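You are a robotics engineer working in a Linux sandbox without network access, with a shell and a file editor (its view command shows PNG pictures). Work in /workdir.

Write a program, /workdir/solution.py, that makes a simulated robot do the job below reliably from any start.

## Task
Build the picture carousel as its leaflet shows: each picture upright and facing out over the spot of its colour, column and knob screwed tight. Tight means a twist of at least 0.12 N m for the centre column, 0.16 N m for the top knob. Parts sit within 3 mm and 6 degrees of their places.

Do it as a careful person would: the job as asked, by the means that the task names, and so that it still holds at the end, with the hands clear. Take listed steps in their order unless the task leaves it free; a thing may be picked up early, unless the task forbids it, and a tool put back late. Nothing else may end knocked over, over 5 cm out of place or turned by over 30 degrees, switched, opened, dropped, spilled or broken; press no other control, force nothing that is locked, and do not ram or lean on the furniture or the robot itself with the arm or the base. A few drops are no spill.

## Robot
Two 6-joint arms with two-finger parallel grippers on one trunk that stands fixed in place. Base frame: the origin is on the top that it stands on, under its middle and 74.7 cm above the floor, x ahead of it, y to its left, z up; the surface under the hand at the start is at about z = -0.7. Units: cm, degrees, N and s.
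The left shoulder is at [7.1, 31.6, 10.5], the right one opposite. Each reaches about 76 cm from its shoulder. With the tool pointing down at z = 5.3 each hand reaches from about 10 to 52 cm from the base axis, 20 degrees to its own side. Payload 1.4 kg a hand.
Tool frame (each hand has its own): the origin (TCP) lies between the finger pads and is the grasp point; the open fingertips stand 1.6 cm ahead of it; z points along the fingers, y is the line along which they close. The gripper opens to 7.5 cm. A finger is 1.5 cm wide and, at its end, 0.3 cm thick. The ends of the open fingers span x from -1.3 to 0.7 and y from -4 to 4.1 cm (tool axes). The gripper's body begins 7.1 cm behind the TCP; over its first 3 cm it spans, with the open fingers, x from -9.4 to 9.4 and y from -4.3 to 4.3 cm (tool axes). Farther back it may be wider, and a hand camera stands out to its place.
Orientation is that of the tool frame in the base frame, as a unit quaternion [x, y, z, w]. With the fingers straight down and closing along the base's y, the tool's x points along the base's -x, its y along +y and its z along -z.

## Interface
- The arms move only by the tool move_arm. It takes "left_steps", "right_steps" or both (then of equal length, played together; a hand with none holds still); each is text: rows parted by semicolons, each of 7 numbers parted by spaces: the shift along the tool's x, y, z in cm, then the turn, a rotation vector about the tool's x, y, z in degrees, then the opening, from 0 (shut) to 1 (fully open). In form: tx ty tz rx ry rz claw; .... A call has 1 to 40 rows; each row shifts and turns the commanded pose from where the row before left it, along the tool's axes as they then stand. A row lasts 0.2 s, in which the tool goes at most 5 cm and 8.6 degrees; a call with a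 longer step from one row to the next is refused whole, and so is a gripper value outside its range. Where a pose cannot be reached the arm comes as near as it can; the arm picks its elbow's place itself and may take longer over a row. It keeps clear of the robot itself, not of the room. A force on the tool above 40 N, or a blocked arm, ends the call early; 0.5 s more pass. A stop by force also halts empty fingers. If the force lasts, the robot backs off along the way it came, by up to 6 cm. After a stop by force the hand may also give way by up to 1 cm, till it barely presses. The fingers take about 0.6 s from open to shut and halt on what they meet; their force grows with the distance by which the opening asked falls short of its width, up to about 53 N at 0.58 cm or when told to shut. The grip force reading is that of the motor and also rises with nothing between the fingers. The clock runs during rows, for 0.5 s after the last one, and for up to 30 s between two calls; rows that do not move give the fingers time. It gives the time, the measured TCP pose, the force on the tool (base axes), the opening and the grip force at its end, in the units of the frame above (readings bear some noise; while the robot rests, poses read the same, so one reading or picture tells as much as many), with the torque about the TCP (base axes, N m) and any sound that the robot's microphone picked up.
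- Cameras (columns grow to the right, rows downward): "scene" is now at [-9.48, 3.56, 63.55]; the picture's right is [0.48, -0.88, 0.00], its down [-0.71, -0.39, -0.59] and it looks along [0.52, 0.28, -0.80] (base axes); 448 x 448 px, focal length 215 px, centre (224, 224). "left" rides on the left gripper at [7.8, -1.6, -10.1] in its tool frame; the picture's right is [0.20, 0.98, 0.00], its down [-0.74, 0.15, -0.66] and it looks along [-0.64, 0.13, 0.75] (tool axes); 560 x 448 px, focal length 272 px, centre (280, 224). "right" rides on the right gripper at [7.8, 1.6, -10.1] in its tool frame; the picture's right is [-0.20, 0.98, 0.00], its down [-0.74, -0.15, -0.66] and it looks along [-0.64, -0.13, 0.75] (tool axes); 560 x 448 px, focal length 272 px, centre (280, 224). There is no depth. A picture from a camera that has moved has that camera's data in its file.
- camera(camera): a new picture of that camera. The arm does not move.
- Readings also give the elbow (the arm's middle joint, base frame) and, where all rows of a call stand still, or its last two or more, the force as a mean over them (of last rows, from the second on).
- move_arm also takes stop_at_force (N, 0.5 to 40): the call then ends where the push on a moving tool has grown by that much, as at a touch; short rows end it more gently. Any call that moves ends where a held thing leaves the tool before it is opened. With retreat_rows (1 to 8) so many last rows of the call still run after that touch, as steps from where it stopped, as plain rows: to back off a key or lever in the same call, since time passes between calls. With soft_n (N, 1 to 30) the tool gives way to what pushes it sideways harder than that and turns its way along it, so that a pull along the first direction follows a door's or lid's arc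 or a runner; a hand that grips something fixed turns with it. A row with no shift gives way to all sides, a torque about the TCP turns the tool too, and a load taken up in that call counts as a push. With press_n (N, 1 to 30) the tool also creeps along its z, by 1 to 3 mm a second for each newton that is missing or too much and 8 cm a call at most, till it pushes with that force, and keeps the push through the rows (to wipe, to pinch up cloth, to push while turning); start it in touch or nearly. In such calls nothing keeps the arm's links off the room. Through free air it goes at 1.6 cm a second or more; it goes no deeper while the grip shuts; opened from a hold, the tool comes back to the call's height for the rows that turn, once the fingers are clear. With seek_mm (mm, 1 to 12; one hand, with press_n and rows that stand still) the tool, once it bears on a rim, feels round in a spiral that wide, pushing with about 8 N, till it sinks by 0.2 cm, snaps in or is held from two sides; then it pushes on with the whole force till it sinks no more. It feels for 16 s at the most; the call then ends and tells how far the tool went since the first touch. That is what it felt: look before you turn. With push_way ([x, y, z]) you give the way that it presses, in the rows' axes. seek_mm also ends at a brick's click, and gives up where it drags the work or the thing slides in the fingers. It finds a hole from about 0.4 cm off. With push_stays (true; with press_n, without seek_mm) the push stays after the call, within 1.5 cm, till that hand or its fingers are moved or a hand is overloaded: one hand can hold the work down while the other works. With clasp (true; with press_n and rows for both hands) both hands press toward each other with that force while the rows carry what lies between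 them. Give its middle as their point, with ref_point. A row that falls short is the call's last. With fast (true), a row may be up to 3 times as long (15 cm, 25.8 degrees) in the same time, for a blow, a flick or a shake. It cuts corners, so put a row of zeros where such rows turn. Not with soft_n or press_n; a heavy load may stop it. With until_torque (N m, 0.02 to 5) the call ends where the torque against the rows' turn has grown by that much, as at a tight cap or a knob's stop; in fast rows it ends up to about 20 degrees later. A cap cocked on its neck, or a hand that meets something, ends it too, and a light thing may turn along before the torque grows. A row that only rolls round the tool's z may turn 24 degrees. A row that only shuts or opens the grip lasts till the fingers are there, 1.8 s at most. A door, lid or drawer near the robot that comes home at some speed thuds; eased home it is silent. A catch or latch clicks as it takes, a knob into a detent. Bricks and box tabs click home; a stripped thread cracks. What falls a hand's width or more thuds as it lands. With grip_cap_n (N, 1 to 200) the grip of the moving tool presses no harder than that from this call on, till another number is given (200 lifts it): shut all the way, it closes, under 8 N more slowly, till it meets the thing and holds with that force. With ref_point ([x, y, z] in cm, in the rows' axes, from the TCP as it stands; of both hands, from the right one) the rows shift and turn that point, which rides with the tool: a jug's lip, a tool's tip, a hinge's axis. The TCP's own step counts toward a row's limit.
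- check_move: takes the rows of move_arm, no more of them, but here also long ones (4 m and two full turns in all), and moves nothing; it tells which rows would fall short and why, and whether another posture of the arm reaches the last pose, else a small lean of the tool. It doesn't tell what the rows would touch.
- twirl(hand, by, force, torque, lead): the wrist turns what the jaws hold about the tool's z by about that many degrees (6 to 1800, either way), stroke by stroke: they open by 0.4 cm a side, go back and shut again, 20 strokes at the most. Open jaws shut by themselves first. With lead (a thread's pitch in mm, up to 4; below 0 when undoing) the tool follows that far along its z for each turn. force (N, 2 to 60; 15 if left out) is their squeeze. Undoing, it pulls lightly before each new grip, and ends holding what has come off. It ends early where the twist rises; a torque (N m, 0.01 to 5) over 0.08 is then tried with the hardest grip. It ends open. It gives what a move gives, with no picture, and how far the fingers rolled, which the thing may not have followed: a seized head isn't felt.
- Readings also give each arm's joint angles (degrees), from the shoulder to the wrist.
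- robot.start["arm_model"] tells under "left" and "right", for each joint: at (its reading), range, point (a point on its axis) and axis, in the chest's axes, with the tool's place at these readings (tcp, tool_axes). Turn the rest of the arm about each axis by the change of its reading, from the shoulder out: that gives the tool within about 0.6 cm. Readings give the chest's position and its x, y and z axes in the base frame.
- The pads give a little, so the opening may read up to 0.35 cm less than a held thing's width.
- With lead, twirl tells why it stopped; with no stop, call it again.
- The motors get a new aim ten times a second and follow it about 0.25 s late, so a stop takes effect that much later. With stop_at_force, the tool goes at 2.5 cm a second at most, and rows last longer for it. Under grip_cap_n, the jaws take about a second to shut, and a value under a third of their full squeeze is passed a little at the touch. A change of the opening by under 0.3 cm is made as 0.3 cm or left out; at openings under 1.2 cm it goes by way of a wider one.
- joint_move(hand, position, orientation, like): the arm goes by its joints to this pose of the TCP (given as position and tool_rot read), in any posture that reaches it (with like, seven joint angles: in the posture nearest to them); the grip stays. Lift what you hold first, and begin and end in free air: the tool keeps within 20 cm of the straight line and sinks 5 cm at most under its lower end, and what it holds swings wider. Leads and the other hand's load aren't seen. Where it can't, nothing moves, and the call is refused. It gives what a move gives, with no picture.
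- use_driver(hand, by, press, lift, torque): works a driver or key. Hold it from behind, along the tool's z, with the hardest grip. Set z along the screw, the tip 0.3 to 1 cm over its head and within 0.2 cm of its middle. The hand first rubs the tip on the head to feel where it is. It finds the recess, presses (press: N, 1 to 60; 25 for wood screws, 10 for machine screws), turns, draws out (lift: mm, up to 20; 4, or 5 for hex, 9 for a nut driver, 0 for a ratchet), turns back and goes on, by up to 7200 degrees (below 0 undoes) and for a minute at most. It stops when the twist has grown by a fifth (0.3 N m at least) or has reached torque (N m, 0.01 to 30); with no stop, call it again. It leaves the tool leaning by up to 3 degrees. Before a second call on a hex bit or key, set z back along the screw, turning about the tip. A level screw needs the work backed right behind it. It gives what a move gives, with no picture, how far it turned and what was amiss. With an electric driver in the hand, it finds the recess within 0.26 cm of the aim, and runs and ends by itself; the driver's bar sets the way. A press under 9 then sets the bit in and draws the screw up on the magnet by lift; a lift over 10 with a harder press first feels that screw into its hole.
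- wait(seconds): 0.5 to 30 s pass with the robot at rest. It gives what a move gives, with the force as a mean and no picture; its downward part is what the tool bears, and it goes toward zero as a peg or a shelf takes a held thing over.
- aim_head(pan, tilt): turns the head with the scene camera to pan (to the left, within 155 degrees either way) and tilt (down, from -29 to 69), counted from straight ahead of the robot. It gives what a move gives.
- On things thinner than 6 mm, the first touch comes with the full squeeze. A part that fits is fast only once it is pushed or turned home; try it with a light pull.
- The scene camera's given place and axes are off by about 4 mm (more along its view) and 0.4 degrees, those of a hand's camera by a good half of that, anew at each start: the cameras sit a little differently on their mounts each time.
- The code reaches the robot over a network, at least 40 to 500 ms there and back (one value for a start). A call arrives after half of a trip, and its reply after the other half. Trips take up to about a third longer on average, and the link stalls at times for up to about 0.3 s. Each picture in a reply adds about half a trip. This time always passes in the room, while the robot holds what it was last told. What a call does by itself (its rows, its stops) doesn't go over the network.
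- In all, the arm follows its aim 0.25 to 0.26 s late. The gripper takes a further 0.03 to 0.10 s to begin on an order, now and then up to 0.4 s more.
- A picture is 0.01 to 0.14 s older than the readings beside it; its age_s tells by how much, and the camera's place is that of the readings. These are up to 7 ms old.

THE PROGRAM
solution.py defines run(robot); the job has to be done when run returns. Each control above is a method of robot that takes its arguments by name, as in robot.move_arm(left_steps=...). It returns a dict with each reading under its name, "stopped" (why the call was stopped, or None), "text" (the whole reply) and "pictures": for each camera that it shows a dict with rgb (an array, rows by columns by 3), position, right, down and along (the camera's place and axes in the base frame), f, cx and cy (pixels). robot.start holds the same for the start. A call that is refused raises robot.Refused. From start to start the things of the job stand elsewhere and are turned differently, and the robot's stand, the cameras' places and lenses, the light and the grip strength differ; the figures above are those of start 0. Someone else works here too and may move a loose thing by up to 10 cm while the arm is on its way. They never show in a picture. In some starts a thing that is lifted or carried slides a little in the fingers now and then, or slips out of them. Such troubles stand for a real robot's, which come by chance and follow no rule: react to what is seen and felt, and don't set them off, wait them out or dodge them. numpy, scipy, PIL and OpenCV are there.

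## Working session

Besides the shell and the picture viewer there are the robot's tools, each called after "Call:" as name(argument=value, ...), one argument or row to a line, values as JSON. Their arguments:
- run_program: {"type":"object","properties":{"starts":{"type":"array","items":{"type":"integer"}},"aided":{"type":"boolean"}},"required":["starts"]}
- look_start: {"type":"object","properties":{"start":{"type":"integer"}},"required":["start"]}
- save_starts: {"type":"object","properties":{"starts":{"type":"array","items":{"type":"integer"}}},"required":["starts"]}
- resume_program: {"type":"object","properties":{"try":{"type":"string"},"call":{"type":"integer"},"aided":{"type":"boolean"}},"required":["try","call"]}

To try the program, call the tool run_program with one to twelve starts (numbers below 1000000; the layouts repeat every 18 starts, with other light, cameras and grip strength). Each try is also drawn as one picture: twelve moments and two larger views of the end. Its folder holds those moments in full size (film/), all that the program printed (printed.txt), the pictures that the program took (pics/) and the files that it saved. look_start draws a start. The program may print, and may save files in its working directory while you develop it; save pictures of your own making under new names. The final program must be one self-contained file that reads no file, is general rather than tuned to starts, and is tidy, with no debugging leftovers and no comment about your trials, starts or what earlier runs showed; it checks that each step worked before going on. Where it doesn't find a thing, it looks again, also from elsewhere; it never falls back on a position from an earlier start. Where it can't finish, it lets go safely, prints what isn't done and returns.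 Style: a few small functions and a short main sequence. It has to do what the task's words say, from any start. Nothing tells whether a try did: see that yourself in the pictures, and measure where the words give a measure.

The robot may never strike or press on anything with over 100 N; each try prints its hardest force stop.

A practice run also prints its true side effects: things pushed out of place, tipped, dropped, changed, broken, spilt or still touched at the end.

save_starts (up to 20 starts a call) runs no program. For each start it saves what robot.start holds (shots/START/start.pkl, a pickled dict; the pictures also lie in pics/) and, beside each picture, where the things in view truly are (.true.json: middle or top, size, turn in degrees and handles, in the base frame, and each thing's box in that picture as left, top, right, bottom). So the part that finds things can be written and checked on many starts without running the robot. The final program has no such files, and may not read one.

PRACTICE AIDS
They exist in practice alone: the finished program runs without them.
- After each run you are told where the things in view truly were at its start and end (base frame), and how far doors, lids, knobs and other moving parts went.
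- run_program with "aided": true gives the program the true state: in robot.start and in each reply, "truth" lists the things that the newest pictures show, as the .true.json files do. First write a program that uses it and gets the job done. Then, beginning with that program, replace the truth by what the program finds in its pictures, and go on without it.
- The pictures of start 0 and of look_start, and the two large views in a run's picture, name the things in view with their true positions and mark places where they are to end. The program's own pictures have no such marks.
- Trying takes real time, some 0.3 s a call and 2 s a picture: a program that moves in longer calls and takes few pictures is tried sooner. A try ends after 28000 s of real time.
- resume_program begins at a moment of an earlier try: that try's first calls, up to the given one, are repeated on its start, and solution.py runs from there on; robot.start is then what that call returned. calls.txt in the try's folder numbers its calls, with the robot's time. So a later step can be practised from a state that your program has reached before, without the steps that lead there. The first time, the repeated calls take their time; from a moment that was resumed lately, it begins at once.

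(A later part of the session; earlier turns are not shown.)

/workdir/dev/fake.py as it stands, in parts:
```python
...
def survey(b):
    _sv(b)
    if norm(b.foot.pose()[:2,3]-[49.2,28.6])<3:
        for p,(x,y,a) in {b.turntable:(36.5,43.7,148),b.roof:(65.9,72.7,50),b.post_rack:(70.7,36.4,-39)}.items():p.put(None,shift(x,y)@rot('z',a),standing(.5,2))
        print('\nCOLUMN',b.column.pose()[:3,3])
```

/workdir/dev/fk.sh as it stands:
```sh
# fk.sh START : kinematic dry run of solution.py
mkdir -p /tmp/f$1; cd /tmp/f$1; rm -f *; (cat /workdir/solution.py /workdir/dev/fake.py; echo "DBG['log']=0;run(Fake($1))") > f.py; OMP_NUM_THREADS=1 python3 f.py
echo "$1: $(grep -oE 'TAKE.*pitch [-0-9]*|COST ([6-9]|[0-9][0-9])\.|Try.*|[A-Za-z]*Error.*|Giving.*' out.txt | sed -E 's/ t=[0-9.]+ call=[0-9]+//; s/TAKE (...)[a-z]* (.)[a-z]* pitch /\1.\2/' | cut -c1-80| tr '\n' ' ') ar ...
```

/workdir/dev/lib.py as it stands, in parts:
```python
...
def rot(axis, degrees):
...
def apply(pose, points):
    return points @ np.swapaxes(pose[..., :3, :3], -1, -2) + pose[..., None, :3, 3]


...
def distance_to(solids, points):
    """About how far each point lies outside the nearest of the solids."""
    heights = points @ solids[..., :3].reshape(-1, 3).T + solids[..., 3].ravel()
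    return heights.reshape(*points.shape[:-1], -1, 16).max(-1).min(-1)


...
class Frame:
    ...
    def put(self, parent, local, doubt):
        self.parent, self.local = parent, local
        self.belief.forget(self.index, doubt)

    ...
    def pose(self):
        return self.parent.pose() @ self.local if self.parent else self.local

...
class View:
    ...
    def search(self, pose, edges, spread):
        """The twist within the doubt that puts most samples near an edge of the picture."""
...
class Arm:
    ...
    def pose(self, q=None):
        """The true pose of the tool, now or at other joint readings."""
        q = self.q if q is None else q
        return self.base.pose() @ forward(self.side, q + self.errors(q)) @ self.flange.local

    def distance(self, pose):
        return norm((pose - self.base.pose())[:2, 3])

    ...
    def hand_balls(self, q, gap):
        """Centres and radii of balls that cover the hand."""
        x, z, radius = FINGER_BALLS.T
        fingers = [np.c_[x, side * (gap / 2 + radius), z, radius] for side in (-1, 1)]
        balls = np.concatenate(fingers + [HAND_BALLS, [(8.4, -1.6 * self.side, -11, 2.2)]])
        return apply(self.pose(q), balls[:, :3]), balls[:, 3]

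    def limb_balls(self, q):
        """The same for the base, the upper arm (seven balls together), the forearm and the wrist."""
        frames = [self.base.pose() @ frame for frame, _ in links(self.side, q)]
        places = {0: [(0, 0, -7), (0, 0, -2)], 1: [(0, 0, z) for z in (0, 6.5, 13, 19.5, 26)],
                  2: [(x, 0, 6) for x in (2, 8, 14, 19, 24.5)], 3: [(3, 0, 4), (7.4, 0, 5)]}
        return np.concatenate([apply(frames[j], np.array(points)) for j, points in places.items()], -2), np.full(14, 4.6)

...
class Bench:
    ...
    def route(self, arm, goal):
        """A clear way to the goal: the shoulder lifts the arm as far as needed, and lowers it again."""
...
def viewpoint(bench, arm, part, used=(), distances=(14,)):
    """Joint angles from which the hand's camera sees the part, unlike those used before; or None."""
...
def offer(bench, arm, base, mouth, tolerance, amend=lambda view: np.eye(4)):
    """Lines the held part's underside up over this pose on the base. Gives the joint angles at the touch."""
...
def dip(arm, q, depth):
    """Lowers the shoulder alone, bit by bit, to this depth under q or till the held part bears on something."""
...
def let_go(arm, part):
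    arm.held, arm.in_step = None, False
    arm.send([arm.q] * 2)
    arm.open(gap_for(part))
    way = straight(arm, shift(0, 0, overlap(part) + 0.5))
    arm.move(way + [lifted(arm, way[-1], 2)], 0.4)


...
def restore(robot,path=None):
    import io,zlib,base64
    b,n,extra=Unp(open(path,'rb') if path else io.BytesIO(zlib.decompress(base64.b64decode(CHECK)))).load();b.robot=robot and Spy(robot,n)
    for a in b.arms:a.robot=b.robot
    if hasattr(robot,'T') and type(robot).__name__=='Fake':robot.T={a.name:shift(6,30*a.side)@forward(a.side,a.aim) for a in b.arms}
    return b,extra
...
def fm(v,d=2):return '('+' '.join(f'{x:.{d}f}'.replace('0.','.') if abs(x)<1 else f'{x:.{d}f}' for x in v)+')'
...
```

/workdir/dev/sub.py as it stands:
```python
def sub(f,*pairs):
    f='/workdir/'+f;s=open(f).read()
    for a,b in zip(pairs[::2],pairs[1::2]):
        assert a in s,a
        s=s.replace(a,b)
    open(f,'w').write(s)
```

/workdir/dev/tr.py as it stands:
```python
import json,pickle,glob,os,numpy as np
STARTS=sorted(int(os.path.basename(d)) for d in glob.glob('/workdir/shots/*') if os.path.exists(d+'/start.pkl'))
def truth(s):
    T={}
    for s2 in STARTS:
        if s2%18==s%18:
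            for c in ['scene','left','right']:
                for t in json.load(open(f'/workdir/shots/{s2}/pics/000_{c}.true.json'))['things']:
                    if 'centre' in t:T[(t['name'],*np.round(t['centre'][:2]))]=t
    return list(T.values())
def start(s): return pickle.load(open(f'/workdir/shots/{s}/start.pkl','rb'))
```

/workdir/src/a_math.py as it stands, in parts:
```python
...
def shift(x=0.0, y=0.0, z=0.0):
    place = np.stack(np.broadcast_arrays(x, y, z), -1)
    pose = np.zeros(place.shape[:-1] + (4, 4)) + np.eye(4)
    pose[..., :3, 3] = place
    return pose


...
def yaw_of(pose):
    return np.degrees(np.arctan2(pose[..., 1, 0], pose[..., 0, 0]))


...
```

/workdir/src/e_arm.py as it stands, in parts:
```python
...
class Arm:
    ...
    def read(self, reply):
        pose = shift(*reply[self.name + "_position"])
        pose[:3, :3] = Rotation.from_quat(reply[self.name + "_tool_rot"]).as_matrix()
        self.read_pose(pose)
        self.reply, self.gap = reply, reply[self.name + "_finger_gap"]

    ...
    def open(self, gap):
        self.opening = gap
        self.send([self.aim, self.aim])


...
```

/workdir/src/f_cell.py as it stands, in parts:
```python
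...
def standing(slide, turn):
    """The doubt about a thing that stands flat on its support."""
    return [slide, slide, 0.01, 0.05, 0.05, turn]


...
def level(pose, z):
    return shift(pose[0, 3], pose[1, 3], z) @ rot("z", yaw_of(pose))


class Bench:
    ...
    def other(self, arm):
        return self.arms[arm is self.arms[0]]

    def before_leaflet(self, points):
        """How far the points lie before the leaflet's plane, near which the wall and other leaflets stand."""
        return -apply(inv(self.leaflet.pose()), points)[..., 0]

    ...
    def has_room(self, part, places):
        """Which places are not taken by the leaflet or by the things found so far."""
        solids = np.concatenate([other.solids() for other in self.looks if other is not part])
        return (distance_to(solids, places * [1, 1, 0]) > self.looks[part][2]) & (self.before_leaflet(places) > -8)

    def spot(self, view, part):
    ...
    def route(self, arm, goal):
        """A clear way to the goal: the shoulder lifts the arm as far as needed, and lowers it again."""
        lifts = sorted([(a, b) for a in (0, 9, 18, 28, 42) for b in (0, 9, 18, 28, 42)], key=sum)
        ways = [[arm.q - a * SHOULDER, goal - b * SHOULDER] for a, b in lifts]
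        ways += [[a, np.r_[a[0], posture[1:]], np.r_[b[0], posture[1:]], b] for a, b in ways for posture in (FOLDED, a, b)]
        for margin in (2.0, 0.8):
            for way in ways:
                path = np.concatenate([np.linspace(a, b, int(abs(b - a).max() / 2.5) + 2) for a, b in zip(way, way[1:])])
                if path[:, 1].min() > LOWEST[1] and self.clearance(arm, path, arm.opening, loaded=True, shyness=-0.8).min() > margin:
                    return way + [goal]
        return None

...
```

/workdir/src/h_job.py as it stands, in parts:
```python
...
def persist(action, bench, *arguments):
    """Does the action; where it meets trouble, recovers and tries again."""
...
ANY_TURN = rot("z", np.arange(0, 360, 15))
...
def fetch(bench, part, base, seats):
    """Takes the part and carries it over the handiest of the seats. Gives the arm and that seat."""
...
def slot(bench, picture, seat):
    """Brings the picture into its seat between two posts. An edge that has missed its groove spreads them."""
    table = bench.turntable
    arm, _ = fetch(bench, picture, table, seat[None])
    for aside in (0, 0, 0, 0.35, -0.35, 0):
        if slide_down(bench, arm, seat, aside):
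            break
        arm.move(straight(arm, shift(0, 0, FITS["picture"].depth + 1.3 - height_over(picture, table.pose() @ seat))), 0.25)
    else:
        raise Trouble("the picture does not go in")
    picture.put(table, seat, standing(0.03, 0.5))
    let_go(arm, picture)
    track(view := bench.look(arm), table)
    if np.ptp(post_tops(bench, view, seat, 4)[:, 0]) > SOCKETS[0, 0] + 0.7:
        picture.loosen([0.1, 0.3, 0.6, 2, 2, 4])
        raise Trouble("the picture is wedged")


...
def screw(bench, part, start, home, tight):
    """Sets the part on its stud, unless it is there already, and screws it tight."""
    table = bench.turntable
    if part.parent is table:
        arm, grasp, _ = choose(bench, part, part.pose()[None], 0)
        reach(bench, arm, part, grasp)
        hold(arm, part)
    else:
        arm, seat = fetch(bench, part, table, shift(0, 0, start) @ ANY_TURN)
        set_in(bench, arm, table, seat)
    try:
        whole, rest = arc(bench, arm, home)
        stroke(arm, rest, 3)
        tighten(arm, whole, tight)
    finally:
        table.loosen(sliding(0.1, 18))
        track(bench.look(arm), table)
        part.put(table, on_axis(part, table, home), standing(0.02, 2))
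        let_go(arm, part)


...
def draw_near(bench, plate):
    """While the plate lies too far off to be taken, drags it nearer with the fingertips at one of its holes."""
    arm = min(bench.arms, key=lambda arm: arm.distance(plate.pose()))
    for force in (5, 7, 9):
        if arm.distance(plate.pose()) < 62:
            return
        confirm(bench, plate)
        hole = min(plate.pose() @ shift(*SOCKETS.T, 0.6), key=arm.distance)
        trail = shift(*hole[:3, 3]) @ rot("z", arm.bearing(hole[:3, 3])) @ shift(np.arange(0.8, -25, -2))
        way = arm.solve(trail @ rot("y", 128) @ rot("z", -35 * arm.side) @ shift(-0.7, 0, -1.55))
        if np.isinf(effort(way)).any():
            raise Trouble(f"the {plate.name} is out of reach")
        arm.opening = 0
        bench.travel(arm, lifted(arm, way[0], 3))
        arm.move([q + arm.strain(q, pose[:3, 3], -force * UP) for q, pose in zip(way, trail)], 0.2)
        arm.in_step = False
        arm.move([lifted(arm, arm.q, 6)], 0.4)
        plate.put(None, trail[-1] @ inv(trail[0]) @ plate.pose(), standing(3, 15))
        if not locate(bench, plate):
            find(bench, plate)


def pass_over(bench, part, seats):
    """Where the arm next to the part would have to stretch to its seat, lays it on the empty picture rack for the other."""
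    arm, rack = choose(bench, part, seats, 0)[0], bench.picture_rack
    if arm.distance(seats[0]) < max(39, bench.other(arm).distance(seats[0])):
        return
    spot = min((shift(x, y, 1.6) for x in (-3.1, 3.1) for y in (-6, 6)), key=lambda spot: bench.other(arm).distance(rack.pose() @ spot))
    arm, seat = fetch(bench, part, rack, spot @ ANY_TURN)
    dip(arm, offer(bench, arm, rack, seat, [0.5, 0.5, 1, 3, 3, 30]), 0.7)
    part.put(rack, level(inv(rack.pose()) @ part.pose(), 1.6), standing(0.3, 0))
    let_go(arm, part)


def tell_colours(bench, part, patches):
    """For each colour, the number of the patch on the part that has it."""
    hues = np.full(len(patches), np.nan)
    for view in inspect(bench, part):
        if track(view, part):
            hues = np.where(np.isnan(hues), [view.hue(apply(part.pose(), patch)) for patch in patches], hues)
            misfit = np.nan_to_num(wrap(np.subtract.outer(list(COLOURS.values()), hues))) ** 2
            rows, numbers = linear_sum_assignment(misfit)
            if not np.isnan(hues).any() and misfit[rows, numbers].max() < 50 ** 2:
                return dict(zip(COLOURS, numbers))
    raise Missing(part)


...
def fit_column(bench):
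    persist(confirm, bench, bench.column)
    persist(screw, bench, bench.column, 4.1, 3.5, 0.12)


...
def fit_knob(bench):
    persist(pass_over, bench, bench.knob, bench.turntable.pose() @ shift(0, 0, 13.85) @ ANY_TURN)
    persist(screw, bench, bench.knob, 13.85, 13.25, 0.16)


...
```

```bash
cd /workdir; python3 - <<'E'
import re,glob
for d in sorted(glob.glob('runs/03[4589]*/out.txt')):
    s=open(d).read()
    for seg in s.split('\nTAKE ')[1:]:
        if seg.startswith('column'):
            m=re.findall(r'MOVED turntable \(([^)]*)\) -?\d+ tilt (\d+)',seg)
            p=int(re.search(r'pitch (-?\d+)',seg)[1])
            if p>=25: print(d[5:17],int(d[14:-8])%18,re.search(r'(left|right) pitch.*?\]',seg)[0],'maxtilt',max([int(x[1]) for x in m]+[0]),'n',len(re.findall(r' s\d+/',seg)))
            break
E
grep -n "column" runs/039_start27/out.txt | head -8 | cut -c1-250; grep -n "column" runs/039_start99/out.txt | head -12 | cut -c1-250;  grep -B2 -A1 ' ! ' runs/039_start177/out.txt | cut -c1-330
```

```text
034_start112 4 left pitch 30 [-39, 54, 41, 60, 68, -35] maxtilt 1 n 9
034_start119 11 left pitch 30 [-47, 60, 31, 62, 76, -28] maxtilt 1 n 9
034_start122 14 left pitch 30 [18, 8, 114, 25, 92, 4] maxtilt 0 n 17
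035_start130 4 left pitch 30 [-39, 55, 39, 62, 68, -36] maxtilt 1 n 10
035_start137 11 left pitch 35 [-48, 52, 47, 50, 71, -32] maxtilt 1 n 9
038_start158 14 left pitch 30 [19, 8, 113, 26, 95, 10] maxtilt 1 n 33
038_start176 14 left pitch 30 [18, 8, 113, 26, 92, 5] maxtilt 0 n 17
039_start153 9 left pitch 50 [-16, 66, 31, 33, 104, 10] maxtilt 10 n 4
039_start166 4 left pitch 30 [-40, 56, 37, 64, 67, -39] maxtilt 1 n 9
039_start173 11 left pitch 35 [-48, 51, 48, 49, 72, -31] maxtilt 0 n 9
039_start194 14 left pitch 30 [19, 9, 113, 26, 96, 11] maxtilt 0 n 17
039_start45/ 9 left pitch 35 [-12, 52, 50, 42, 100, 11] maxtilt 0 n 12
039_start63/ 9 left pitch 50 [-16, 66, 30, 34, 104, 10] maxtilt 10 n 2
039_start81/ 9 left pitch 55 [-15, 58, 48, 19, 106, 10] maxtilt 9 n 1
039_start99/ 9 left pitch 55 [-16, 59, 47, 18, 105, 9] maxtilt 8 n 1
3:  #1 picture rack 0.66 (-.0 -.0 .3 -.2 .1 -.0), turntable 0.70 (.0 .0 -.5 -.1 .2 .0), roof 0.70 (-.0 -.0 -.3 .1 -.1 .1), post rack 0.66 (-.0 -.0 -.7 -.0 .0 .1), foot 0.85 (-.0 -.0 -.3 -.0 .0 .1), tray 0.77 (.0 .0 .7 .0 -.0 -.0), column 0.32 NO 
4:  #2 column 0.57 (.9 .0 1.3 3.4 1.8 -45.5)
72:  #51 column 0.27 NO 
73:  #52 column 0.52 (-1.2 4.5 -.7 -.6 -.0 -72.7)Trying again, since the column is out of reach.
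75:  #53 picture rack 0.65 (-.2 -.3 .5 -.1 .1 -.0), turntable 0.63 (.1 .2 -.3 -.0 .0 .0), roof 0.70 (-.3 -.3 .3 .0 -.0 -.2), post rack 0.65 , tray 0.78 (-.4 -.7 1.1 -.0 -.1 -.3)Trying again, since the column is out of reach.
77:  #54 picture rack 0.65 (-.2 -.3 .5 -.0 .1 -.1), turntable 0.62 (.4 .2 -.4 -.0 .0 .0), roof 0.70 (-.2 -.3 .2 .1 -.0 -.1), post rack 0.66 (.1 .2 -.2 -.0 -.0 .0), tray 0.78 (-.5 -.6 1.0 .0 -.0 -.3)Trying again, since the column is out of reach.
79:  #55 picture rack 0.65 (-.2 -.2 .4 -.0 .1 -.0), turntable 0.62 (.3 .1 -.3 -.0 .0 .0), roof 0.69 (-.2 -.3 .2 .1 -.0 -.1), post rack 0.66 (.1 .3 -.2 -.0 .0 .1), tray 0.78 (-.5 -.5 .9 .0 -.0 -.2)Trying again, since the column is out of reach.
81:  #56 picture rack 0.65 (-.2 -.3 .4 -.0 .1 .0), turntable 0.62 (.4 .2 -.4 -.0 .0 -.0), roof 0.70 (-.2 -.3 .2 .0 -.0 -.0), post rack 0.66 (.2 .3 -.2 -.0 .0 .0), tray 0.79 (-.5 -.5 .9 .0 -.0 -.0)Giving up, since the column is out of reach. Not done:
3:  #1 picture rack 0.68 , turntable 0.70 (.0 .0 -.3 -.0 .2 -.0), roof 0.69 , post rack 0.64 (-.0 .0 -.5 .0 .1 .1), foot 0.86 , tray 0.79 (-.0 -.0 .8 .0 -.1 -.0), column 0.55 (3.3 -3.0 -5.5 -.0 -.0 2.7)
74:  #53 column 0.18 NO 
75:  #54 column 0.36 NO 
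76:  #55 column 0.26 NO 
77:  #56 column 0.30 NO 
78:  #57 column 0.45 NO 
79:  #58 column 0.28 NO Trying again, since the column is not where it was.
82:  #60 column 0.43 NO 
83:  #61 column 0.52 (19.7 23.7 -.4 -.9 1.0 115.6)
84:  #62 column 0.45 (.0 .0 -1.5 -.0 -.0 1.0)
85:  #63 column 0.22 NO 
86:  #64 column 0.34 NO 
  #7 fingers 0.83 , roof 0.86 
  #8 fingers 0.70 , foot 0.81 (-.0 .3 -.1 .6 -.1 -.1), turntable 0.86 , tray 0.69 
   ! move_arm left hand out of reach, approached as far as the arm can: row 5 (row 5: the arm would meet the robot's body; short by 1.8 cm and 7.0 degrees)Trying again, since the left arm was stopped.

   ! move_arm left hand out of reach, approached as far as the arm can: row 12 (row 12: joint 4 at its end (1 is at the shoulder); short by 0.9 cm and 2.0 degrees)
  #9 fingers 0.75 , turntable 0.84 
--
  #13 fingers 0.80 , roof 0.91 
  #14 fingers 0.71 , foot 0.82 , picture rack 0.67 , tray 0.66 
   ! move_arm left hand out of reach, approached as far as the arm can: row 8 (row 8: the arm would meet the robot's body; short by 0.2 cm and 13.0 degrees)Trying again, since the left arm was stopped.
 SYNC True (-3.4 -.2 -.0 .3 -2.4 -3.0)
```

```bash
cd /workdir; python3 - <<'E'
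import cv2,numpy as np
L=[('27',2),('27',51),('27',52),('99',53),('99',57),('63',51)]
ims=[cv2.resize(cv2.imread(f'runs/039_start{r}/o{n}.jpg'),(560,448)) for r,n in L]
cv2.imwrite('v/m.png',np.vstack([np.hstack(ims[:3]),np.hstack(ims[3:])]))
E
grep -n "body" runs/039_start177/calls.txt | cut -c1-200 | head; sed -n 1,3p runs/039_start177/calls.txt | cut -c1-300; grep -l "robot's body" runs/03*/out.txt; sed -n '/^class View/,$p' src/d_see.py
```

```text
1 0.2 s camera
2 5.6 s move_arm
3 6.6 s joint_move
runs/034_start119/out.txt
runs/035_start134/out.txt
runs/035_start141/out.txt
runs/039_start177/out.txt
class View:
    """One picture, in which parts are found by their edges."""

    def __init__(self, picture, camera, covered):
        self.camera, self.covered, self.rgb = camera, covered, picture["rgb"]
        self.focal, self.centre = picture["f"], np.array([picture["cx"], picture["cy"]]) - 0.5
        smooth = cv2.GaussianBlur(self.rgb.astype(np.float32), (0, 0), 0.6)
        dx, dy = cv2.Scharr(smooth, -1, 1, 0) / 32, cv2.Scharr(smooth, -1, 0, 1) / 32
        grain = 1.5 + 1.5 * np.median(norm(np.hypot(dx, dy), axis=2))
        self.dx, self.dy = dx / grain, dy / grain
        self.evidence = np.array([self.edges_across(angle) for angle in np.arange(8) * np.pi / 8])

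    def edges_across(self, angle):
        across = norm(self.dx * float(np.cos(angle)) + self.dy * float(np.sin(angle)), axis=2)
        along = norm(self.dy * float(np.cos(angle)) - self.dx * float(np.sin(angle)), axis=2)
        strength = np.maximum(across - 1.5 * along, 0) ** 2
        evidence = cv2.GaussianBlur(cv2.dilate(strength / (strength + 1), np.ones((3, 3))), (0, 0), 1.3)
        return np.pad(evidence[1:-1, 1:-1], 1, constant_values=0.2)

    def project(self, points):
        return points[..., :2] / np.maximum(points[..., 2:], 0.5) * self.focal + self.centre

    def trace(self, pose, edges):
        """Pixels of the edge samples, and the directions across them, for a pose before the camera."""
        pixels = self.project(apply(pose, edges[:, 0]))
        along = self.project(apply(pose, edges[:, 0] + 0.01 * edges[:, 1])) - pixels
        return pixels, along[..., ::-1] * [-1, 1]

    def shows(self, points):
        camera = self.camera.pose()
        pixels = self.project(apply(inv(camera), points))
        inside = ((pixels > 4) & (pixels < np.array(self.rgb.shape[1::-1]) - 5)).all(1)
        inside[inside] = ~self.covered(points[inside], self.camera)
        return inside

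    def visible_edges(self, part):
        if part.shape is OPEN_FINGERS:
            return part.shape.edges
        edges = np.concatenate([moved(member.pose(), member.shape.edges) for member in part.family()])
        sight = unit(self.camera.pose()[:3, 3] - edges[:, 0])
        facing = (edges[:, 2:] * sight[:, None]).sum(2) > 0
        bend = (edges[:, 2] * edges[:, 3]).sum(1)
        edges = edges[np.where((bend > 0.8) & (bend < 0.9999), facing[:, 0] != facing[:, 1], facing.any(1))]
        return moved(inv(part.pose()), edges[self.shows(edges[:, 0])])

    def motion(self, pose, edges):
        """How far each sample moves across its edge, in pixels, for a small twist of the part."""
        points, across = apply(pose, edges[:, 0]), unit(self.trace(pose, edges)[1])
        slope = np.c_[across, -(across * points[:, :2]).sum(1) / points[:, 2]] * self.focal / points[:, 2:] @ pose[:3, :3]
        return np.c_[slope, np.radians(np.cross(edges[:, 0], slope))]

    def rate(self, pose, edges, twists):
        poses = shift(*twists[:, :3].T)
        poses[:, :3, :3] = Rotation.from_rotvec(twists[:, 3:], degrees=True).as_matrix()
        pixels, across = self.trace(pose @ poses, edges)
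        column, row = np.moveaxis((pixels + 0.5).astype(int).clip(0, np.array(self.rgb.shape[1::-1]) - 1), -1, 0)
        sector = (np.arctan2(across[..., 1], across[..., 0]) * (8 / np.pi) + 8.5).astype(int) % 8
        return self.evidence[sector, row, column].mean(1)

    def search(self, pose, edges, spread):
        """The twist within the doubt that puts most samples near an edge of the picture."""
        random, root = np.random.default_rng(0), np.linalg.cholesky(spread)
        edges = edges[random.permutation(len(edges))[:110]]
        _, sizes, axes = np.linalg.svd(self.motion(pose, edges) @ root / np.sqrt(len(edges)), full_matrices=False)
        count = int(np.clip(12 * np.prod(np.maximum(1, 1.2 * sizes)), 100, 60000))
        draws = np.r_[np.zeros((1, 6)), random.normal(size=(count, 6)) * np.minimum(1.3, 2 * sizes)]
        for pixels in (2.5, 1.5, 0.8, 0):
            twists = draws @ axes @ root.T
            scores = np.concatenate([self.rate(pose, edges, chunk) for chunk in np.array_split(twists, len(twists) // 2000 + 1)])
            order = np.argsort(0.003 * (draws ** 2).sum(1) - scores)[:3 + count // 300]
            near = np.repeat(draws[order], 25, 0)
            draws = np.r_[draws[order], near + random.normal(size=near.shape) * np.minimum(pixels / (sizes + 1e-9), np.minimum(0.6, sizes))]
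        return twists[order[0]]

    def snap(self, pixels, across, span):
        """Distance from each pixel to the best edge across it, and how clear that edge is."""
        steps = np.arange(-span - 1, span + 1.1, 0.5)
        line = pixels[:, None] + across[:, None] * steps[:, None]
        dx, dy, (nx, ny) = sample(self.dx, line), sample(self.dy, line), across.T[:, :, None, None]
        strength, askew = norm(dx * nx + dy * ny, axis=2), norm(dy * nx - dx * ny, axis=2)
        inner = strength[:, 2:-2]
        clear = (inner >= strength[:, 1:-3]) * (inner > strength[:, 3:-1]) * (inner > 1.5 * askew[:, 2:-2]) * inner ** 2 / (inner ** 2 + 1)
        best = (clear * inner / (inner + 2) * np.exp(-(steps[2:-2] / span) ** 2)).argmax(1)
        rows = np.arange(len(pixels))
        before, peak, after = strength[rows, best], strength[rows, best + 2], strength[rows, best + 4]
        between = np.clip(0.5 * (before - after) / np.minimum(before - 2 * peak + after, -1e-3), -0.6, 0.6)
        return steps[best + 2] + between, clear[rows, best]

    def refine(self, pose, edges, spread, twist):
        """Pulls the samples onto edges. Gives the share that fits, the twist and its information."""
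        for span in (4, 3, 2, 2, 1.5):
            trial = pose @ to_pose(twist)
            pixels, across = self.trace(trial, edges)
            gaps, clear = self.snap(pixels, unit(across), span)
            slopes, step = self.motion(trial, edges), np.zeros(6)
            for _ in range(3):
                weights = clear / (1 + ((gaps - slopes @ step) * 3 / span) ** 2)
                information = slopes.T * weights @ slopes / 0.6 ** 2
                step = np.linalg.solve(information + inv(spread), slopes.T * weights @ gaps / 0.6 ** 2 - inv(spread) @ twist)
            twist = to_twist(to_pose(twist) @ to_pose(step))
        return (clear * np.exp(-(gaps - slopes @ step) ** 2 / 1.5)).mean(), twist, information

    def match(self, part):
        """The share of the part's visible edges that is found, and the measurement that they give."""
        edges = self.visible_edges(part)
        if len(edges) < 8:
            return 0.0, None
        pose = inv(self.camera.pose()) @ part.pose()
        jacobian = adjoint(inv(part.pose())) @ (part.jacobian() - self.camera.jacobian())
        spread = jacobian @ part.belief.covariance @ jacobian.T + np.diag([0.015] * 3 + [0.1] * 3) ** 2
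        sight = inv(pose)[:3, 3] - edges[:, 0].mean(0)
        spread[:3, :3] += np.outer(sight, sight) * (0.15 * norm(sight) / self.focal / (0.2 + norm(edges[:, 0, :2].std(0)))) ** 2
        fits = [self.refine(pose, edges, spread, twist) for twist in (np.zeros(6), self.search(pose, edges, spread))]
        share, twist, information = max(fits, key=lambda fit: fit[0] - 0.004 * fit[1] @ inv(spread) @ fit[1])
        return share, (twist, information, jacobian, spread)

    def fit(self, part, least=0.4):
        """Fits the part, and learns from it if at least that share of its edges is found."""
        share, measurement = self.match(part)
        if share >= least:
            part.belief.update(*measurement)
        return share >= least

    def pixels(self, points):
        return self.project(apply(inv(self.camera.pose()), points))

    def hue(self, points):
        """The hue at those of the points that are in view; not a number if none is."""
        points = points[self.shows(points)]
        if not len(points):
            return np.nan
        red, green, blue = np.median(sample(self.rgb, self.pixels(points)[None])[0], 0)
        return np.degrees(np.arctan2(np.sqrt(3) * (green - blue), 2 * red - green - blue))

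    def end_of_colour(self, points):
        """The number of the point in this row at which the colour of its first quarter ends."""
        strip = sample(self.rgb.astype(np.float32), self.pixels(points)[None])[0] + 10
        tone = np.log(strip / np.median(strip[:len(strip) // 4], 0))
        rough = np.cumsum(np.minimum(norm(tone - 0.6 * tone.mean(1, keepdims=True), axis=1), 0.3) - 0.15).argmin()
        change = np.pad(norm(strip[6:] - strip[:-6], axis=1), 3)
        return np.argmax((1 + change) * (abs(np.arange(len(strip)) - rough - 4) < 8))

    def likeness(self, paint, points, size):
        """How well the colour in a patch of that size around each point fits the paint."""
        image = self.rgb.astype(np.float32) + 4
        pale = image.min(2)
        red, green, blue = np.moveaxis(np.log(image / image[pale >= np.percentile(pale, 97)].mean(0)), 2, 0)
        tone = np.dstack([red - green, blue - green, (red + green + blue) / 3])
        fits = np.exp(-0.5 * (((tone - paint[0]) / paint[1]) ** 2).sum(2)).astype(np.float32)
        blur = size * self.focal / np.median(norm(points - self.camera.pose()[:3, 3], axis=1))
        return sample(cv2.GaussianBlur(fits, (0, 0), blur), self.pixels(points)[None])[0]
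```

View /workdir/v/m.png

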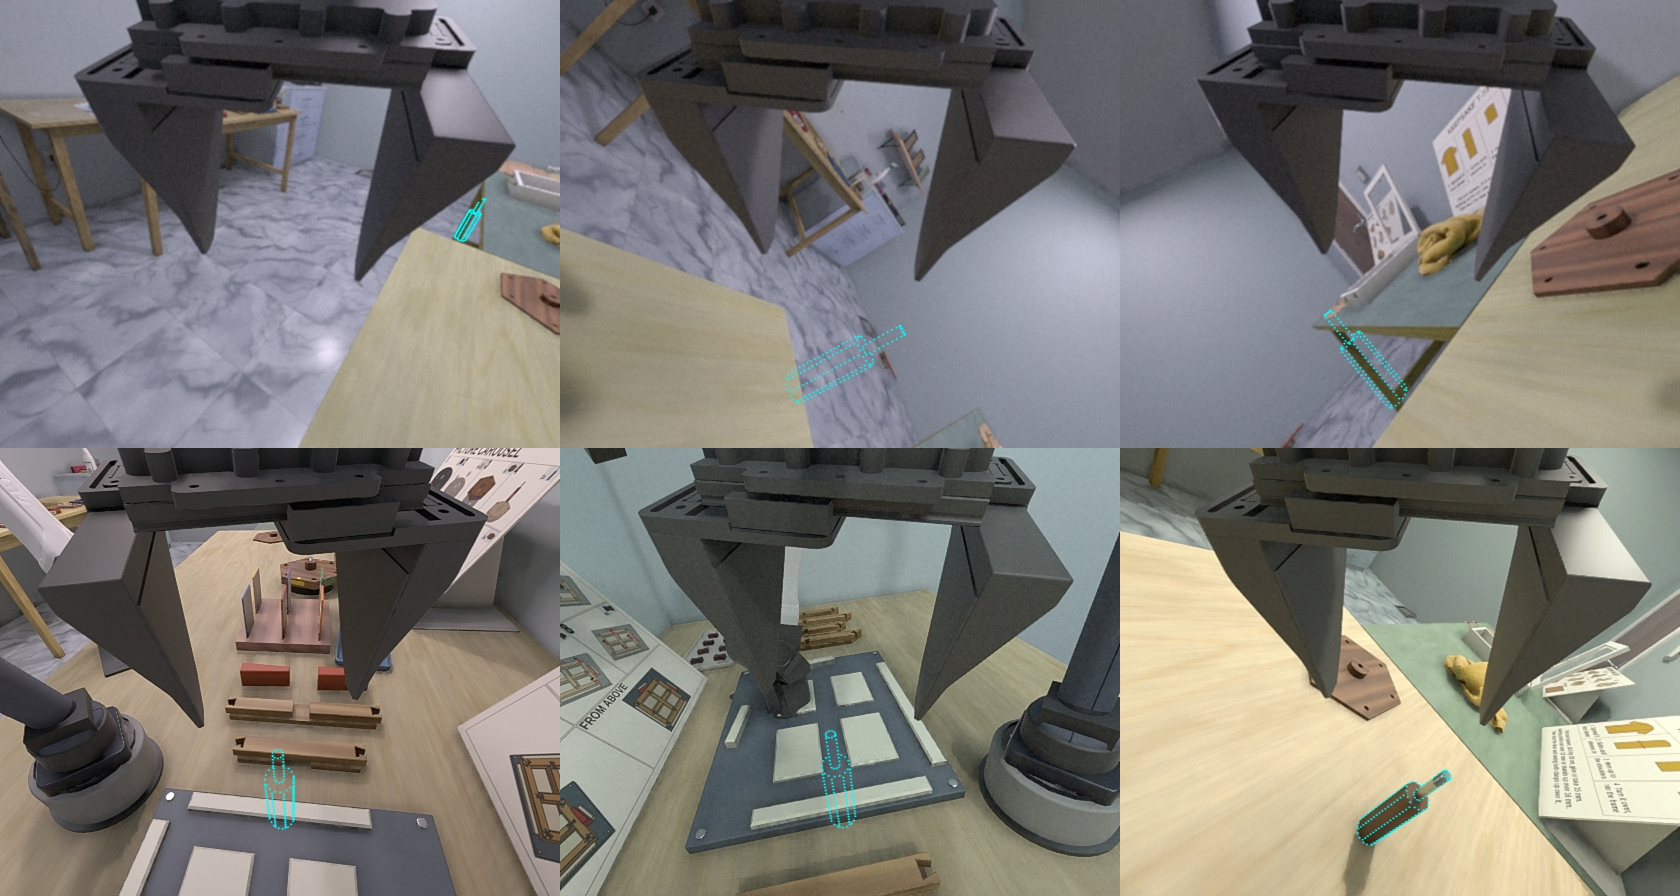

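```bash
cd /workdir/dev; python3 - <<'E'
from lib import *
import glob,re
seen={}
for f in sorted(glob.glob('../runs/03[4589]*/cal.pkl')):
    try:b,_=restore(None,f)
    except Exception as e: continue
    n=int(re.search(r'start(\d+)',f)[1]);L=inv(b.leaflet.pose()@rot('y',-29))
    s=open(f[:-7]+'out.txt').read(); pre=s[s.index('SAVE cal'):].split('TAKE column')[0]
    seen.setdefault(n%18,[]).append((n,' '.join(fm(apply(L,p.pose()[:3,3])[0,:2],0) for p in (b.column,b.post_rack,b.roof,b.turntable,b.foot,b.picture_rack)),round(norm((b.column.pose()-b.post_rack.pose())[:2,3])),len(re.findall('column [\d.]+ NO',pre))))
for k in sorted(seen):print(k,seen[k][-1][1],[(x[0],x[2],x[3]) for x in seen[k]])
E
```

```text
0 (-6 30) (-7 20) (-33 41) (-30 19) (-29 -3) (-21 -21) [(108, 10, 0), (126, 10, 0), (162, 10, 0)]
1 (-6 34) (-7 20) (-26 44) (-27 24) (-19 2) (-22 -20) [(109, 14, 0), (127, 14, 0), (145, 14, 0)]
2 (-10 34) (-7 22) (-22 44) (-23 20) (-23 2) (-21 -19) [(110, 12, 0), (146, 12, 0)]
3 (-6 29) (-7 19) (-26 41) (-23 18) (-33 -5) (-21 -22) [(111, 10, 0), (147, 10, 0)]
4 (-3 31) (-7 20) (-40 41) (-33 19) (-24 -2) (-22 -20) [(112, 12, 0), (130, 12, 0), (166, 11, 0)]
5 (-5 34) (-6 21) (-13 49) (-27 24) (-23 -0) (-22 -18) [(113, 13, 0), (131, 13, 0)]
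6 (5 28) (-6 20) (-27 42) (-31 22) (-14 2) (-22 -20) [(114, 14, 0), (132, 14, 0), (150, 14, 0)]
7 (0 32) (-8 21) (-28 42) (-30 21) (-28 -0) (-21 -20) [(115, 14, 0), (151, 14, 0)]
8 (-9 35) (-6 20) (-25 47) (-23 23) (-24 -0) (-22 -20) [(134, 16, 0), (152, 16, 0)]
9 (-19 -56) (-6 19) (-33 44) (-37 3) (-18 -0) (-22 -21) [(153, 16, 0), (27, 57, 1), (45, 16, 0), (63, 16, 0), (81, 16, 0), (99, 76, 14)]
10 (-3 29) (-9 19) (-26 41) (-27 19) (-34 -4) (-21 -22) [(118, 12, 0), (154, 12, 0)]
11 (-4 32) (-7 20) (-34 40) (-38 16) (-18 1) (-21 -20) [(119, 13, 0), (137, 13, 0), (173, 12, 0)]
12 (-12 28) (-6 15) (-17 41) (-35 18) (-25 -4) (-21 -25) [(120, 14, 0), (138, 14, 0)]
13 (-10 32) (-7 20) (-30 43) (-27 19) (-26 -1) (-21 -20) [(139, 13, 0), (157, 13, 0)]
14 (-10 36) (-9 19) (-33 38) (-32 17) (-32 -3) (-22 -22) [(122, 17, 0), (158, 17, 0), (176, 17, 0), (194, 17, 0)]
15 (-8 42) (-6 23) (-36 45) (-22 23) (-31 4) (-22 -18) [(141, 19, 0), (177, 20, 0)]
16 (4 33) (-5 22) (-22 45) (-31 22) (-25 0) (-22 -17) [(142, 14, 0), (160, 14, 0)]
17 (-18 36) (-7 20) (-30 37) (-39 17) (-20 -1) (-22 -21) [(143, 19, 0)]<stdin>:9: SyntaxWarning: invalid escape sequence '\d'
```

```bash
cd /workdir/dev; grep -h -B2 "robot's body" ../runs/034_start119/out.txt ../runs/035_start134/out.txt ../runs/035_start141/out.txt | cut -c1-240; sed -n 4,24p ../runs/039_start177/out.txt | cut -c1-90; python3 - <<'E'
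from lib import *
import glob,re
b,_=restore(None,'../runs/039_start177/cal.pkl')
arm=b.arms[0]
def own(q):
    c,r=arm.hand_balls(q,7.5);l,s=arm.limb_balls(q)
    o=norm(c[...,None,:]-l[...,None,:7,:],axis=-1)-r[:,None]-s[:7]
    m=np.linspace(np.zeros(3), b.head.pose()[:3, 3], 14)
    a=norm(np.concatenate([c,l],-2)[...,None,:]-m,axis=-1)-np.r_[r,s][:,None]
    return o.min().round(1),np.unravel_index(o.argmin(),o.shape)[-2:],a.min().round(1),np.unravel_index(a.argmin(),a.shape)[-2:]
large = [b.turntable, b.foot, b.roof, b.picture_rack]
near = sorted(large, key=lambda part: arm.distance(part.pose()));used=[]
for part in [near[0], near[0], near[1], near[0], near[2], near[1], near[0]]:
    q=viewpoint(b,arm,part,used);used.append(q);w=[arm.q]+b.route(arm,q)
    path=np.concatenate([np.linspace(a,c,20) for a,c in zip(w,w[1:])])
    print(part.name,q.round(),np.hstack(own(q)),np.hstack(own(path)),len(w));arm.q=arm.aim=q
E
```

```text
  #47 foot 0.74 , glide 0.70 (.0 -.0 -.2 2.8 12.0 .0) ERR (-.00 -.06 -.11) z 5.25 tilt 11 0
  #48 foot 0.74 , glide 0.64  ERR (-.00 -.05 -.13) z 5.25 tilt 11 0 m7.3
   ! move_arm left hand out of reach, approached as far as the arm can: row 19 (row 19: the arm would meet the robot's body; short by 0.5 cm and 1.0 degrees)Trying again, since the left arm was stopped.
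--

  #258 picture rack 0.69 (-.3 .1 .6 .0 -.1 .1), turntable 0.46 (.1 .2 -.4 .0 -.0 -.6), post rack 0.78 , tray 0.90 (-.3 .1 .4 .0 -.1 -.0)
   ! move_arm left hand out of reach, approached as far as the arm can: row 22 (row 22: the arm would meet the robot's body; short by 0.3 cm and 1.0 degrees)
--

  #240 picture rack 0.70 (-.1 .1 .5 .0 -.0 .3), turntable 0.58 (.1 -.2 -.2 .1 .0 -.2), post rack 0.83 , tray 0.87 (-.3 .0 .5 -.0 -.1 -.7)
   ! move_arm left hand out of reach, approached as far as the arm can: row 27 (row 27: the arm would meet the robot's body; short by 0.8 cm and 3.0 degrees)
--

  #247 picture rack 0.70 (-.2 .1 .5 .0 .0 -.1), turntable 0.61 (.1 -.0 -.1 .0 .1 4.1), post rack 0.84 , tray 0.87 (-.3 .1 .4 -.0 -.1 -.1)
   ! move_arm left hand out of reach, approached as far as the arm can: row 27 (row 27: the arm would meet the robot's body; short by 0.8 cm and 3.0 degrees)
--

  #249 picture rack 0.70 (-.2 .1 .4 -.0 .0 -.0), turntable 0.60 , post rack 0.81 , tray 0.88 (-.3 .1 .4 .0 -.1 -.1)
   ! move_arm left hand out of reach, approached as far as the arm can: row 4 (row 4: the arm would meet the robot's body; short by 0.8 cm and 7.0 degrees)
--

  #253 picture rack 0.69 (-.2 .1 .3 -.0 .0 -.0), turntable 0.60 , post rack 0.84 , tray 0.87 (-.3 .1 .4 .0 -.1 -.0)
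   ! move_arm left hand out of reach, approached as far as the arm can: row 27 (row 27: the arm would meet the robot's body; short by 0.5 cm and 2.0 degrees)
  #2 leaflet 0.95 (-1.3 -4.8 .1 1.2 2.9 -1.7)
  #3 fingers 0.81 (.5 -.0 -.5 .1 .2 -.0), turntable 0.78 (-.9 .1 -.9 -1.2 1.2 3.9), post r
  #4 fingers 0.81 , turntable 0.83 
  #5 fingers 0.80 , foot 0.77 (-.1 .5 -.1 -.3 .5 -.1), picture rack 0.74 
  #6 fingers 0.71 , turntable 0.81 , post rack 0.71 
  #7 fingers 0.83 , roof 0.86 
  #8 fingers 0.70 , foot 0.81 (-.0 .3 -.1 .6 -.1 -.1), turntable 0.86 , tray 0.69 
   ! move_arm left hand out of reach, approached as far as the arm can: row 5 (row 5: the 

   ! move_arm left hand out of reach, approached as far as the arm can: row 12 (row 12: jo
  #9 fingers 0.75 , turntable 0.84 
  #10 fingers 0.77 , turntable 0.85 , picture rack 0.70 (.1 .2 .2 -.2 -.2 .1), post rack 0
  #11 fingers 0.79 , foot 0.81 , turntable 0.80 , post rack 0.75 , tray 0.66 
  #12 fingers 0.82 , turntable 0.83 , post rack 0.70 
  #13 fingers 0.80 , roof 0.91 
  #14 fingers 0.71 , foot 0.82 , picture rack 0.67 , tray 0.66 
   ! move_arm left hand out of reach, approached as far as the arm can: row 8 (row 8: the 
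 SYNC True (-3.4 -.2 -.0 .3 -2.4 -3.0)
  #15 picture rack 0.77 , turntable 0.71 , roof 0.71 (-.2 -.3 .4 .0 .0 -.3), post rack 0.6
  #16 fingers 0.77 , turntable 0.84 
  #17 fingers 0.77 , turntable 0.85 , picture rack 0.69 , post rack 0.72 , tray 0.68 
turntable [ -2. -18. 113.  77.  89.   4.] [ 3.9 47.   4.  23.6 54.   7. ] [ 3.9 47.   4.  23.4 54.   7. ] 4
turntable [  3. -28. 119.  82.  83. -90.] [ 7.2  9.   2.  23.8 55.   8. ] [ 3.5 47.   4.  23.6 54.   7. ] 4
foot [ 53. -27. 120.  79.  93.  96.] [ 7.5 26.   2.  10.6 47.   5. ] [ 1.3 47.   4.  10.6 47.   5. ] 4
turntable [ 40. -23. 123.  77. 118.  25.] [ 1.9 47.   3.  23.5 47.   4. ] [ 1.9 47.   3.  10.6 47.   5. ] 4
roof [-108.  -18.  122.   67.   61.   -7.] [ 3.1 47.   3.  21.1 54.   7. ] [ 1.9 47.   3.  18.8 54.   7. ] 4
foot [ 31. -38. 130.  78.  60. -94.] [ 3.7 13.   2.  19.7 16.   4. ] [ 2.4 47.   3.  16.5 54.   7. ] 4
turntable [ 27. -39. 128.  81. 116. 100.] [ 3.6 27.   2.  21.8 47.   4. ] [-0.5 47.   4.  18.1 47.   4. ] 4
```

```bash
cd /workdir/dev; python3 - <<'E'
from sub import sub
sub('src/f_cell.py','''        """Which places are not taken by the leaflet or by the things found so far."""
        solids = np.concatenate([other.solids() for other in self.looks if other is not part])
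        return (distance_to(solids, places * [1, 1, 0]) > self.looks[part][2]) & (self.before_leaflet(places) > -8)
''','''        """Which places are free for the part. The column looks like any wooden rod, so it is sought near the posts only."""
        solids = np.concatenate([other.solids() for other in self.looks if other is not part])
        near = norm(places - self.post_rack.pose()[:3, 3], axis=-1) < (35 if part is self.column else np.inf)
        return near & (distance_to(solids, places * [1, 1, 0]) > self.looks[part][2]) & (self.before_leaflet(places) > -8)
''','for margin in (2.0, 0.8):','for margin, shyness in ((2.0, 0.6), (2.0, -0.8), (0.8, -0.8)):','loaded=True, shyness=-0.8)','loaded=True, shyness=shyness)')
s=open('../src/h_job.py').read()
a=s.index('def pass_over'); b=s.index('def tell_colours')
sub('src/h_job.py',s[a:b],'''def set_aside(bench, part, base, spots):
    """Stands the part on one of these spots on the base, from where it can be taken in a handier way."""
    arm, spot = fetch(bench, part, base, np.concatenate(spots[:, None] @ ANY_TURN))
    dip(arm, offer(bench, arm, base, spot, [0.4, 0.4, 1, 2, 2, 30]), 0.7)
    part.put(base, level(inv(base.pose()) @ part.pose(), spot[2, 3]), standing(0.3, 3))
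    let_go(arm, part)


''','''    persist(pass_over, bench, bench.knob, bench.turntable.pose() @ shift(0, 0, 13.85) @ ANY_TURN)
''','''    seats, rack = bench.turntable.pose() @ shift(0, 0, 13.85) @ ANY_TURN, bench.picture_rack
    arm = persist(choose, bench, bench.knob, seats, 0)[0]
    if arm.distance(seats[0]) > max(39, bench.other(arm).distance(seats[0])):  # a stretched arm screws badly: pass the knob on
        spots = shift([-3.1, -3.1, 3.1, 3.1], [-6, 6, -6, 6], 1.6)
        persist(set_aside, bench, bench.knob, rack, min(spots, key=lambda spot: bench.other(arm).distance(rack.pose() @ spot))[None])
''','''    persist(confirm, bench, bench.column)
''','''    table = bench.turntable
    persist(confirm, bench, bench.column)
    if min(arm.distance(bench.column.pose()) for arm in bench.arms) > 61:  # the hand that gets there leans too much for screwing
        over_glides = rot("z", bench.glide_heading - yaw_of(table.pose()) + np.arange(0, 360, 120)) @ shift(3.9, 0, 1.75)
        persist(set_aside, bench, bench.column, table, over_glides)
''','    if part.parent is table:\n        arm, grasp','    if part.parent is table and norm(part.local[:2, 3]) < 1:\n        arm, grasp',
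'shift(np.arange(0.8, -25, -2))','shift(np.arange(0.8, 42 - arm.distance(hole), -2))','if arm.distance(plate.pose()) < 62:','if arm.distance(plate.pose()) < 61:')
E
cd ..; sed -n '/^def shift/,/^def rot/p' src/a_math.py; sh dev/go.sh e13 -; (sh dev/fk.sh 33 & sh dev/fk.sh 9; wait);  grep -E "TAKE|COST|Try" /tmp/f9/out.txt | sed -E 's/ t=[0-9.]+ call=[0-9]+//' | cut -c1-100 | paste - - | sed -n '5,8p'; grep -h "TAKE roof" runs/03[4589]*/out.txt | grep -oE "pitch [2-9].*" | sort | uniq -c | tail -4
```

```text
def shift(x=0.0, y=0.0, z=0.0):
    place = np.stack(np.broadcast_arrays(x, y, z), -1)
    pose = np.zeros(place.shape[:-1] + (4, 4)) + np.eye(4)
    pose[..., :3, 3] = place
    return pose


def to_pose(twist):
    pose = shift(*twist[:3])
    pose[:3, :3] = Rotation.from_rotvec(twist[3:], degrees=True).as_matrix()
    return pose


def to_twist(pose):
    return np.r_[pose[:3, 3], Rotation.from_matrix(pose[:3, :3]).as_rotvec(degrees=True)]


def adjoint(pose):
    """Carries a small twist from the frame at `pose` to the frame that `pose` is given in."""
    turn = pose[:3, :3]
    return np.block([[turn, np.radians(np.cross(pose[:3, 3], turn.T).T)], [np.zeros((3, 3)), turn]])


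def apply(pose, points):
    return points @ np.swapaxes(pose[..., :3, :3], -1, -2) + pose[..., None, :3, 3]


def yaw_of(pose):
    return np.degrees(np.arctan2(pose[..., 1, 0], pose[..., 0, 0]))


def tilt_of(pose):
    return np.degrees(np.arccos(np.clip(pose[..., 2, 2], -1, 1)))


def wrap(angle, period=360):
    return (angle + period / 2) % period - period / 2


def unit(vectors):
    return vectors / (norm(vectors, axis=-1, keepdims=True) + 1e-12)


# ---------------------------------------------------------------- arm kinematics, from the arm's own base

TOOL = shift(16.63, 0, -4.4) @ rot("y", 90)
LINK_MASSES = [(0, (0, 0, 0)), (1.4, (0, 0, 13)), (1.0, (12, 0, 5)), (0.45, (5, 0, 2)), (0.4, (1, 0, 0)), (0.7, (6, 0, -4))]


def links(side, q):
    """The frame and the axis of each joint."""
    chain = [((0, 0, 10.5), "z", -side, 0), ((2, 0, 0), "y", 1, 0), ((0, 0, 26.4), "y", 1, 90),
             ((24.5, 0, 6), "y", 1, 0), ((7.4, 0, 0), "z", side, 90), ((0, 0, 0), "x", -side, 0)]
    frame, result = np.eye(4), []
    for j, (offset, axis, sign, zero) in enumerate(chain):
        frame = frame @ shift(*offset) @ rot(axis, sign * (q[..., j] - zero))
        result.append((frame, sign * frame[..., :3, "xyz".index(axis)]))
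    return result


def forward(side, q):
    return links(side, q)[-1][0] @ TOOL


def inverse(side, pose):
    """Joint angles for a tool pose; where it is out of reach the elbow comes out straight."""
    wrist = pose @ inv(TOOL)
    x, y, z = np.moveaxis(wrist[..., :3, 3], -1, 0)
    heading = np.arctan2(y, x)
    turn = rot("z", -np.degrees(heading)) @ wrist
    pitch = np.arctan2(-turn[..., 2, 0], turn[..., 0, 0])
    out, up = np.hypot(x, y) - 2 - 7.4 * np.cos(pitch), z - 10.5 + 7.4 * np.sin(pitch)
    upper, fore = 26.4, np.hypot(24.5, 6)
    bend = np.arccos(np.clip((out ** 2 + up ** 2 - upper ** 2 - fore ** 2) / (2 * upper * fore), -1, 1))
    shoulder = np.arctan2(out, up) - np.arctan2(fore * np.sin(bend), upper + fore * np.cos(bend))
    elbow = bend + np.arctan2(6, 24.5)
    swing = np.pi / 2 + side * np.arcsin(np.clip(turn[..., 1, 0], -1, 1))
    roll = side * np.arctan2(turn[..., 1, 2], turn[..., 1, 1])
    return np.degrees(np.stack([-side * heading, shoulder, elbow, pitch + np.pi / 2 - shoulder - elbow, swing, roll], -1))


def gravity_torques(side, q):
    mass, moment, torques = 0, 0, []
    for (frame, axis), (kilos, centre) in zip(links(side, q)[::-1], LINK_MASSES[::-1]):
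        mass, moment = mass + kilos, moment + kilos * (frame @ [*centre, 1])[..., :3]
        torques.append((np.cross(moment - mass * frame[..., :3, 3], [0, 0, -0.0981]) * axis).sum(-1))
    return np.stack(torques[::-1], -1)


33: gli.l10 gli.r10 gli.r10 tur.l10 col.l10 pos.l10 pos.l10 pos.l10 pos.l10 pos.l10 pos.l10 col.l5 col.l5 pic.l18 col.l5 pic.l18 col.l10 pic.l18 col.l10 pic.l18 col.l5 pic.l20 col.l10 pic.l18 roo.l15 col.l15 kno.r10 kno.l15  arcs  s 17 s 31 s 9 s 2 s 18
9: gli.l10 gli.l10 gli.l10 tur.l10 Trying again, since the column is not where it was. col.l15 col.l15 col.l15 pos.l40 col.l15 pos.l50 pos.l50 col.l15 col.l15 pos.l55 col.l20 col.l15 pos.l55 col.l15 pos.l65 col.l15 pic.l22 col.l15 pic.l22 col.l15 pic.l22 col.l15 pic.l22 col.l15 pic.l22 col.l15 pic.l22 roo.l20 col.l20 kno.l25  arcs  s 11 s 19 s 8 s 1 s 15
  #53 column 0.90 Trying again, since the column is not where it was.	COST 0.2
TAKE column left pitch 15 [-12, 10, 108, 48, 87, -12]	COST 0.1
TAKE column left pitch 15 [3, 33, 63, 70, 94, 15]	COST 0.4
TAKE column left pitch 15 [3, 35, 60, 75, 101, 45]	COST 2.0
      1 pitch 20 [71, 54, 47, 63, 85, -12]
      1 pitch 20 [71, 54, 48, 62, 85, -12]
      1 pitch 20 [71, 54, 49, 62, 85, -12] SYNC True (-.0 -.2 1.2 -1.1 .0 -.0)
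      1 pitch 30 [-67, 61, 37, 52, 94, 2] SYNC True (-.0 .9 -1.3 .4 -.0 -.0)
```

```bash
cd /workdir; sed -i 's/b.post_rack:(70.7,36.4,-39)}/b.post_rack:(70.7,36.4,-39),b.column:(69.6,52.2,-104)}/' dev/fake.py; sh dev/fk.sh 9;  grep -E "TAKE|COST|Try" /tmp/f9/out.txt | sed -E 's/ t=[0-9.]+ call=[0-9]+//' | cut -c1-100 | paste - - | sed -n '5,20p'
```

```text
9: gli.l10 gli.l10 gli.l10 tur.l10 col.l55 col.l15 col.l15 col.l15 pos.l40 col.l15 pos.l50 pos.l50 col.l15 col.l15 pos.l55 col.l15 col.l15 pos.l55 col.l15 pos.l65 col.l15 pic.l22 col.l15 pic.l22 col.l15 pic.l22 col.l15 pic.l22 col.l15 pic.l22 col.l15 pic.l22 roo.l20 col.l20 kno.l25  arcs  s 11 s 19 s 8 s 1 s 15
COST 3.7	TAKE column left pitch 55 [-17, 60, 44, 21, 102, 8]
COST 0.2	TAKE column left pitch 15 [-1, 26, 78, 62, 89, -3]
COST 0.1	TAKE column left pitch 15 [3, 33, 63, 70, 94, 15]
COST 0.4	TAKE column left pitch 15 [3, 35, 60, 75, 101, 45]
COST 2.0	TAKE post left pitch 40 [-6, 53, 41, 47, 81, -12]
COST 0.4	TAKE column left pitch 15 [3, 34, 61, 72, 97, 30]
COST 3.3	TAKE post left pitch 50 [-10, 52, 48, 31, 75, -13]
COST 3.0	TAKE post left pitch 50 [-3, 52, 49, 29, 81, -8]
COST 0.8	TAKE column left pitch 15 [3, 36, 57, 79, 103, 60]
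COST 0.8	TAKE column left pitch 15 [3, 36, 57, 79, 103, 60]
COST 3.9	TAKE post left pitch 55 [-7, 59, 39, 27, 77, -9]
COST 0.6	TAKE column left pitch 15 [3, 36, 57, 79, 103, 60]
COST 0.4	TAKE column left pitch 15 [3, 35, 60, 75, 101, 45]
COST 4.2	TAKE post left pitch 55 [-14, 62, 32, 32, 72, -14]
COST 0.6	TAKE column left pitch 15 [2, 36, 57, 79, 77, -59]
COST 5.6	TAKE post left pitch 65 [-11, 62, 41, 13, 72, -9]
```

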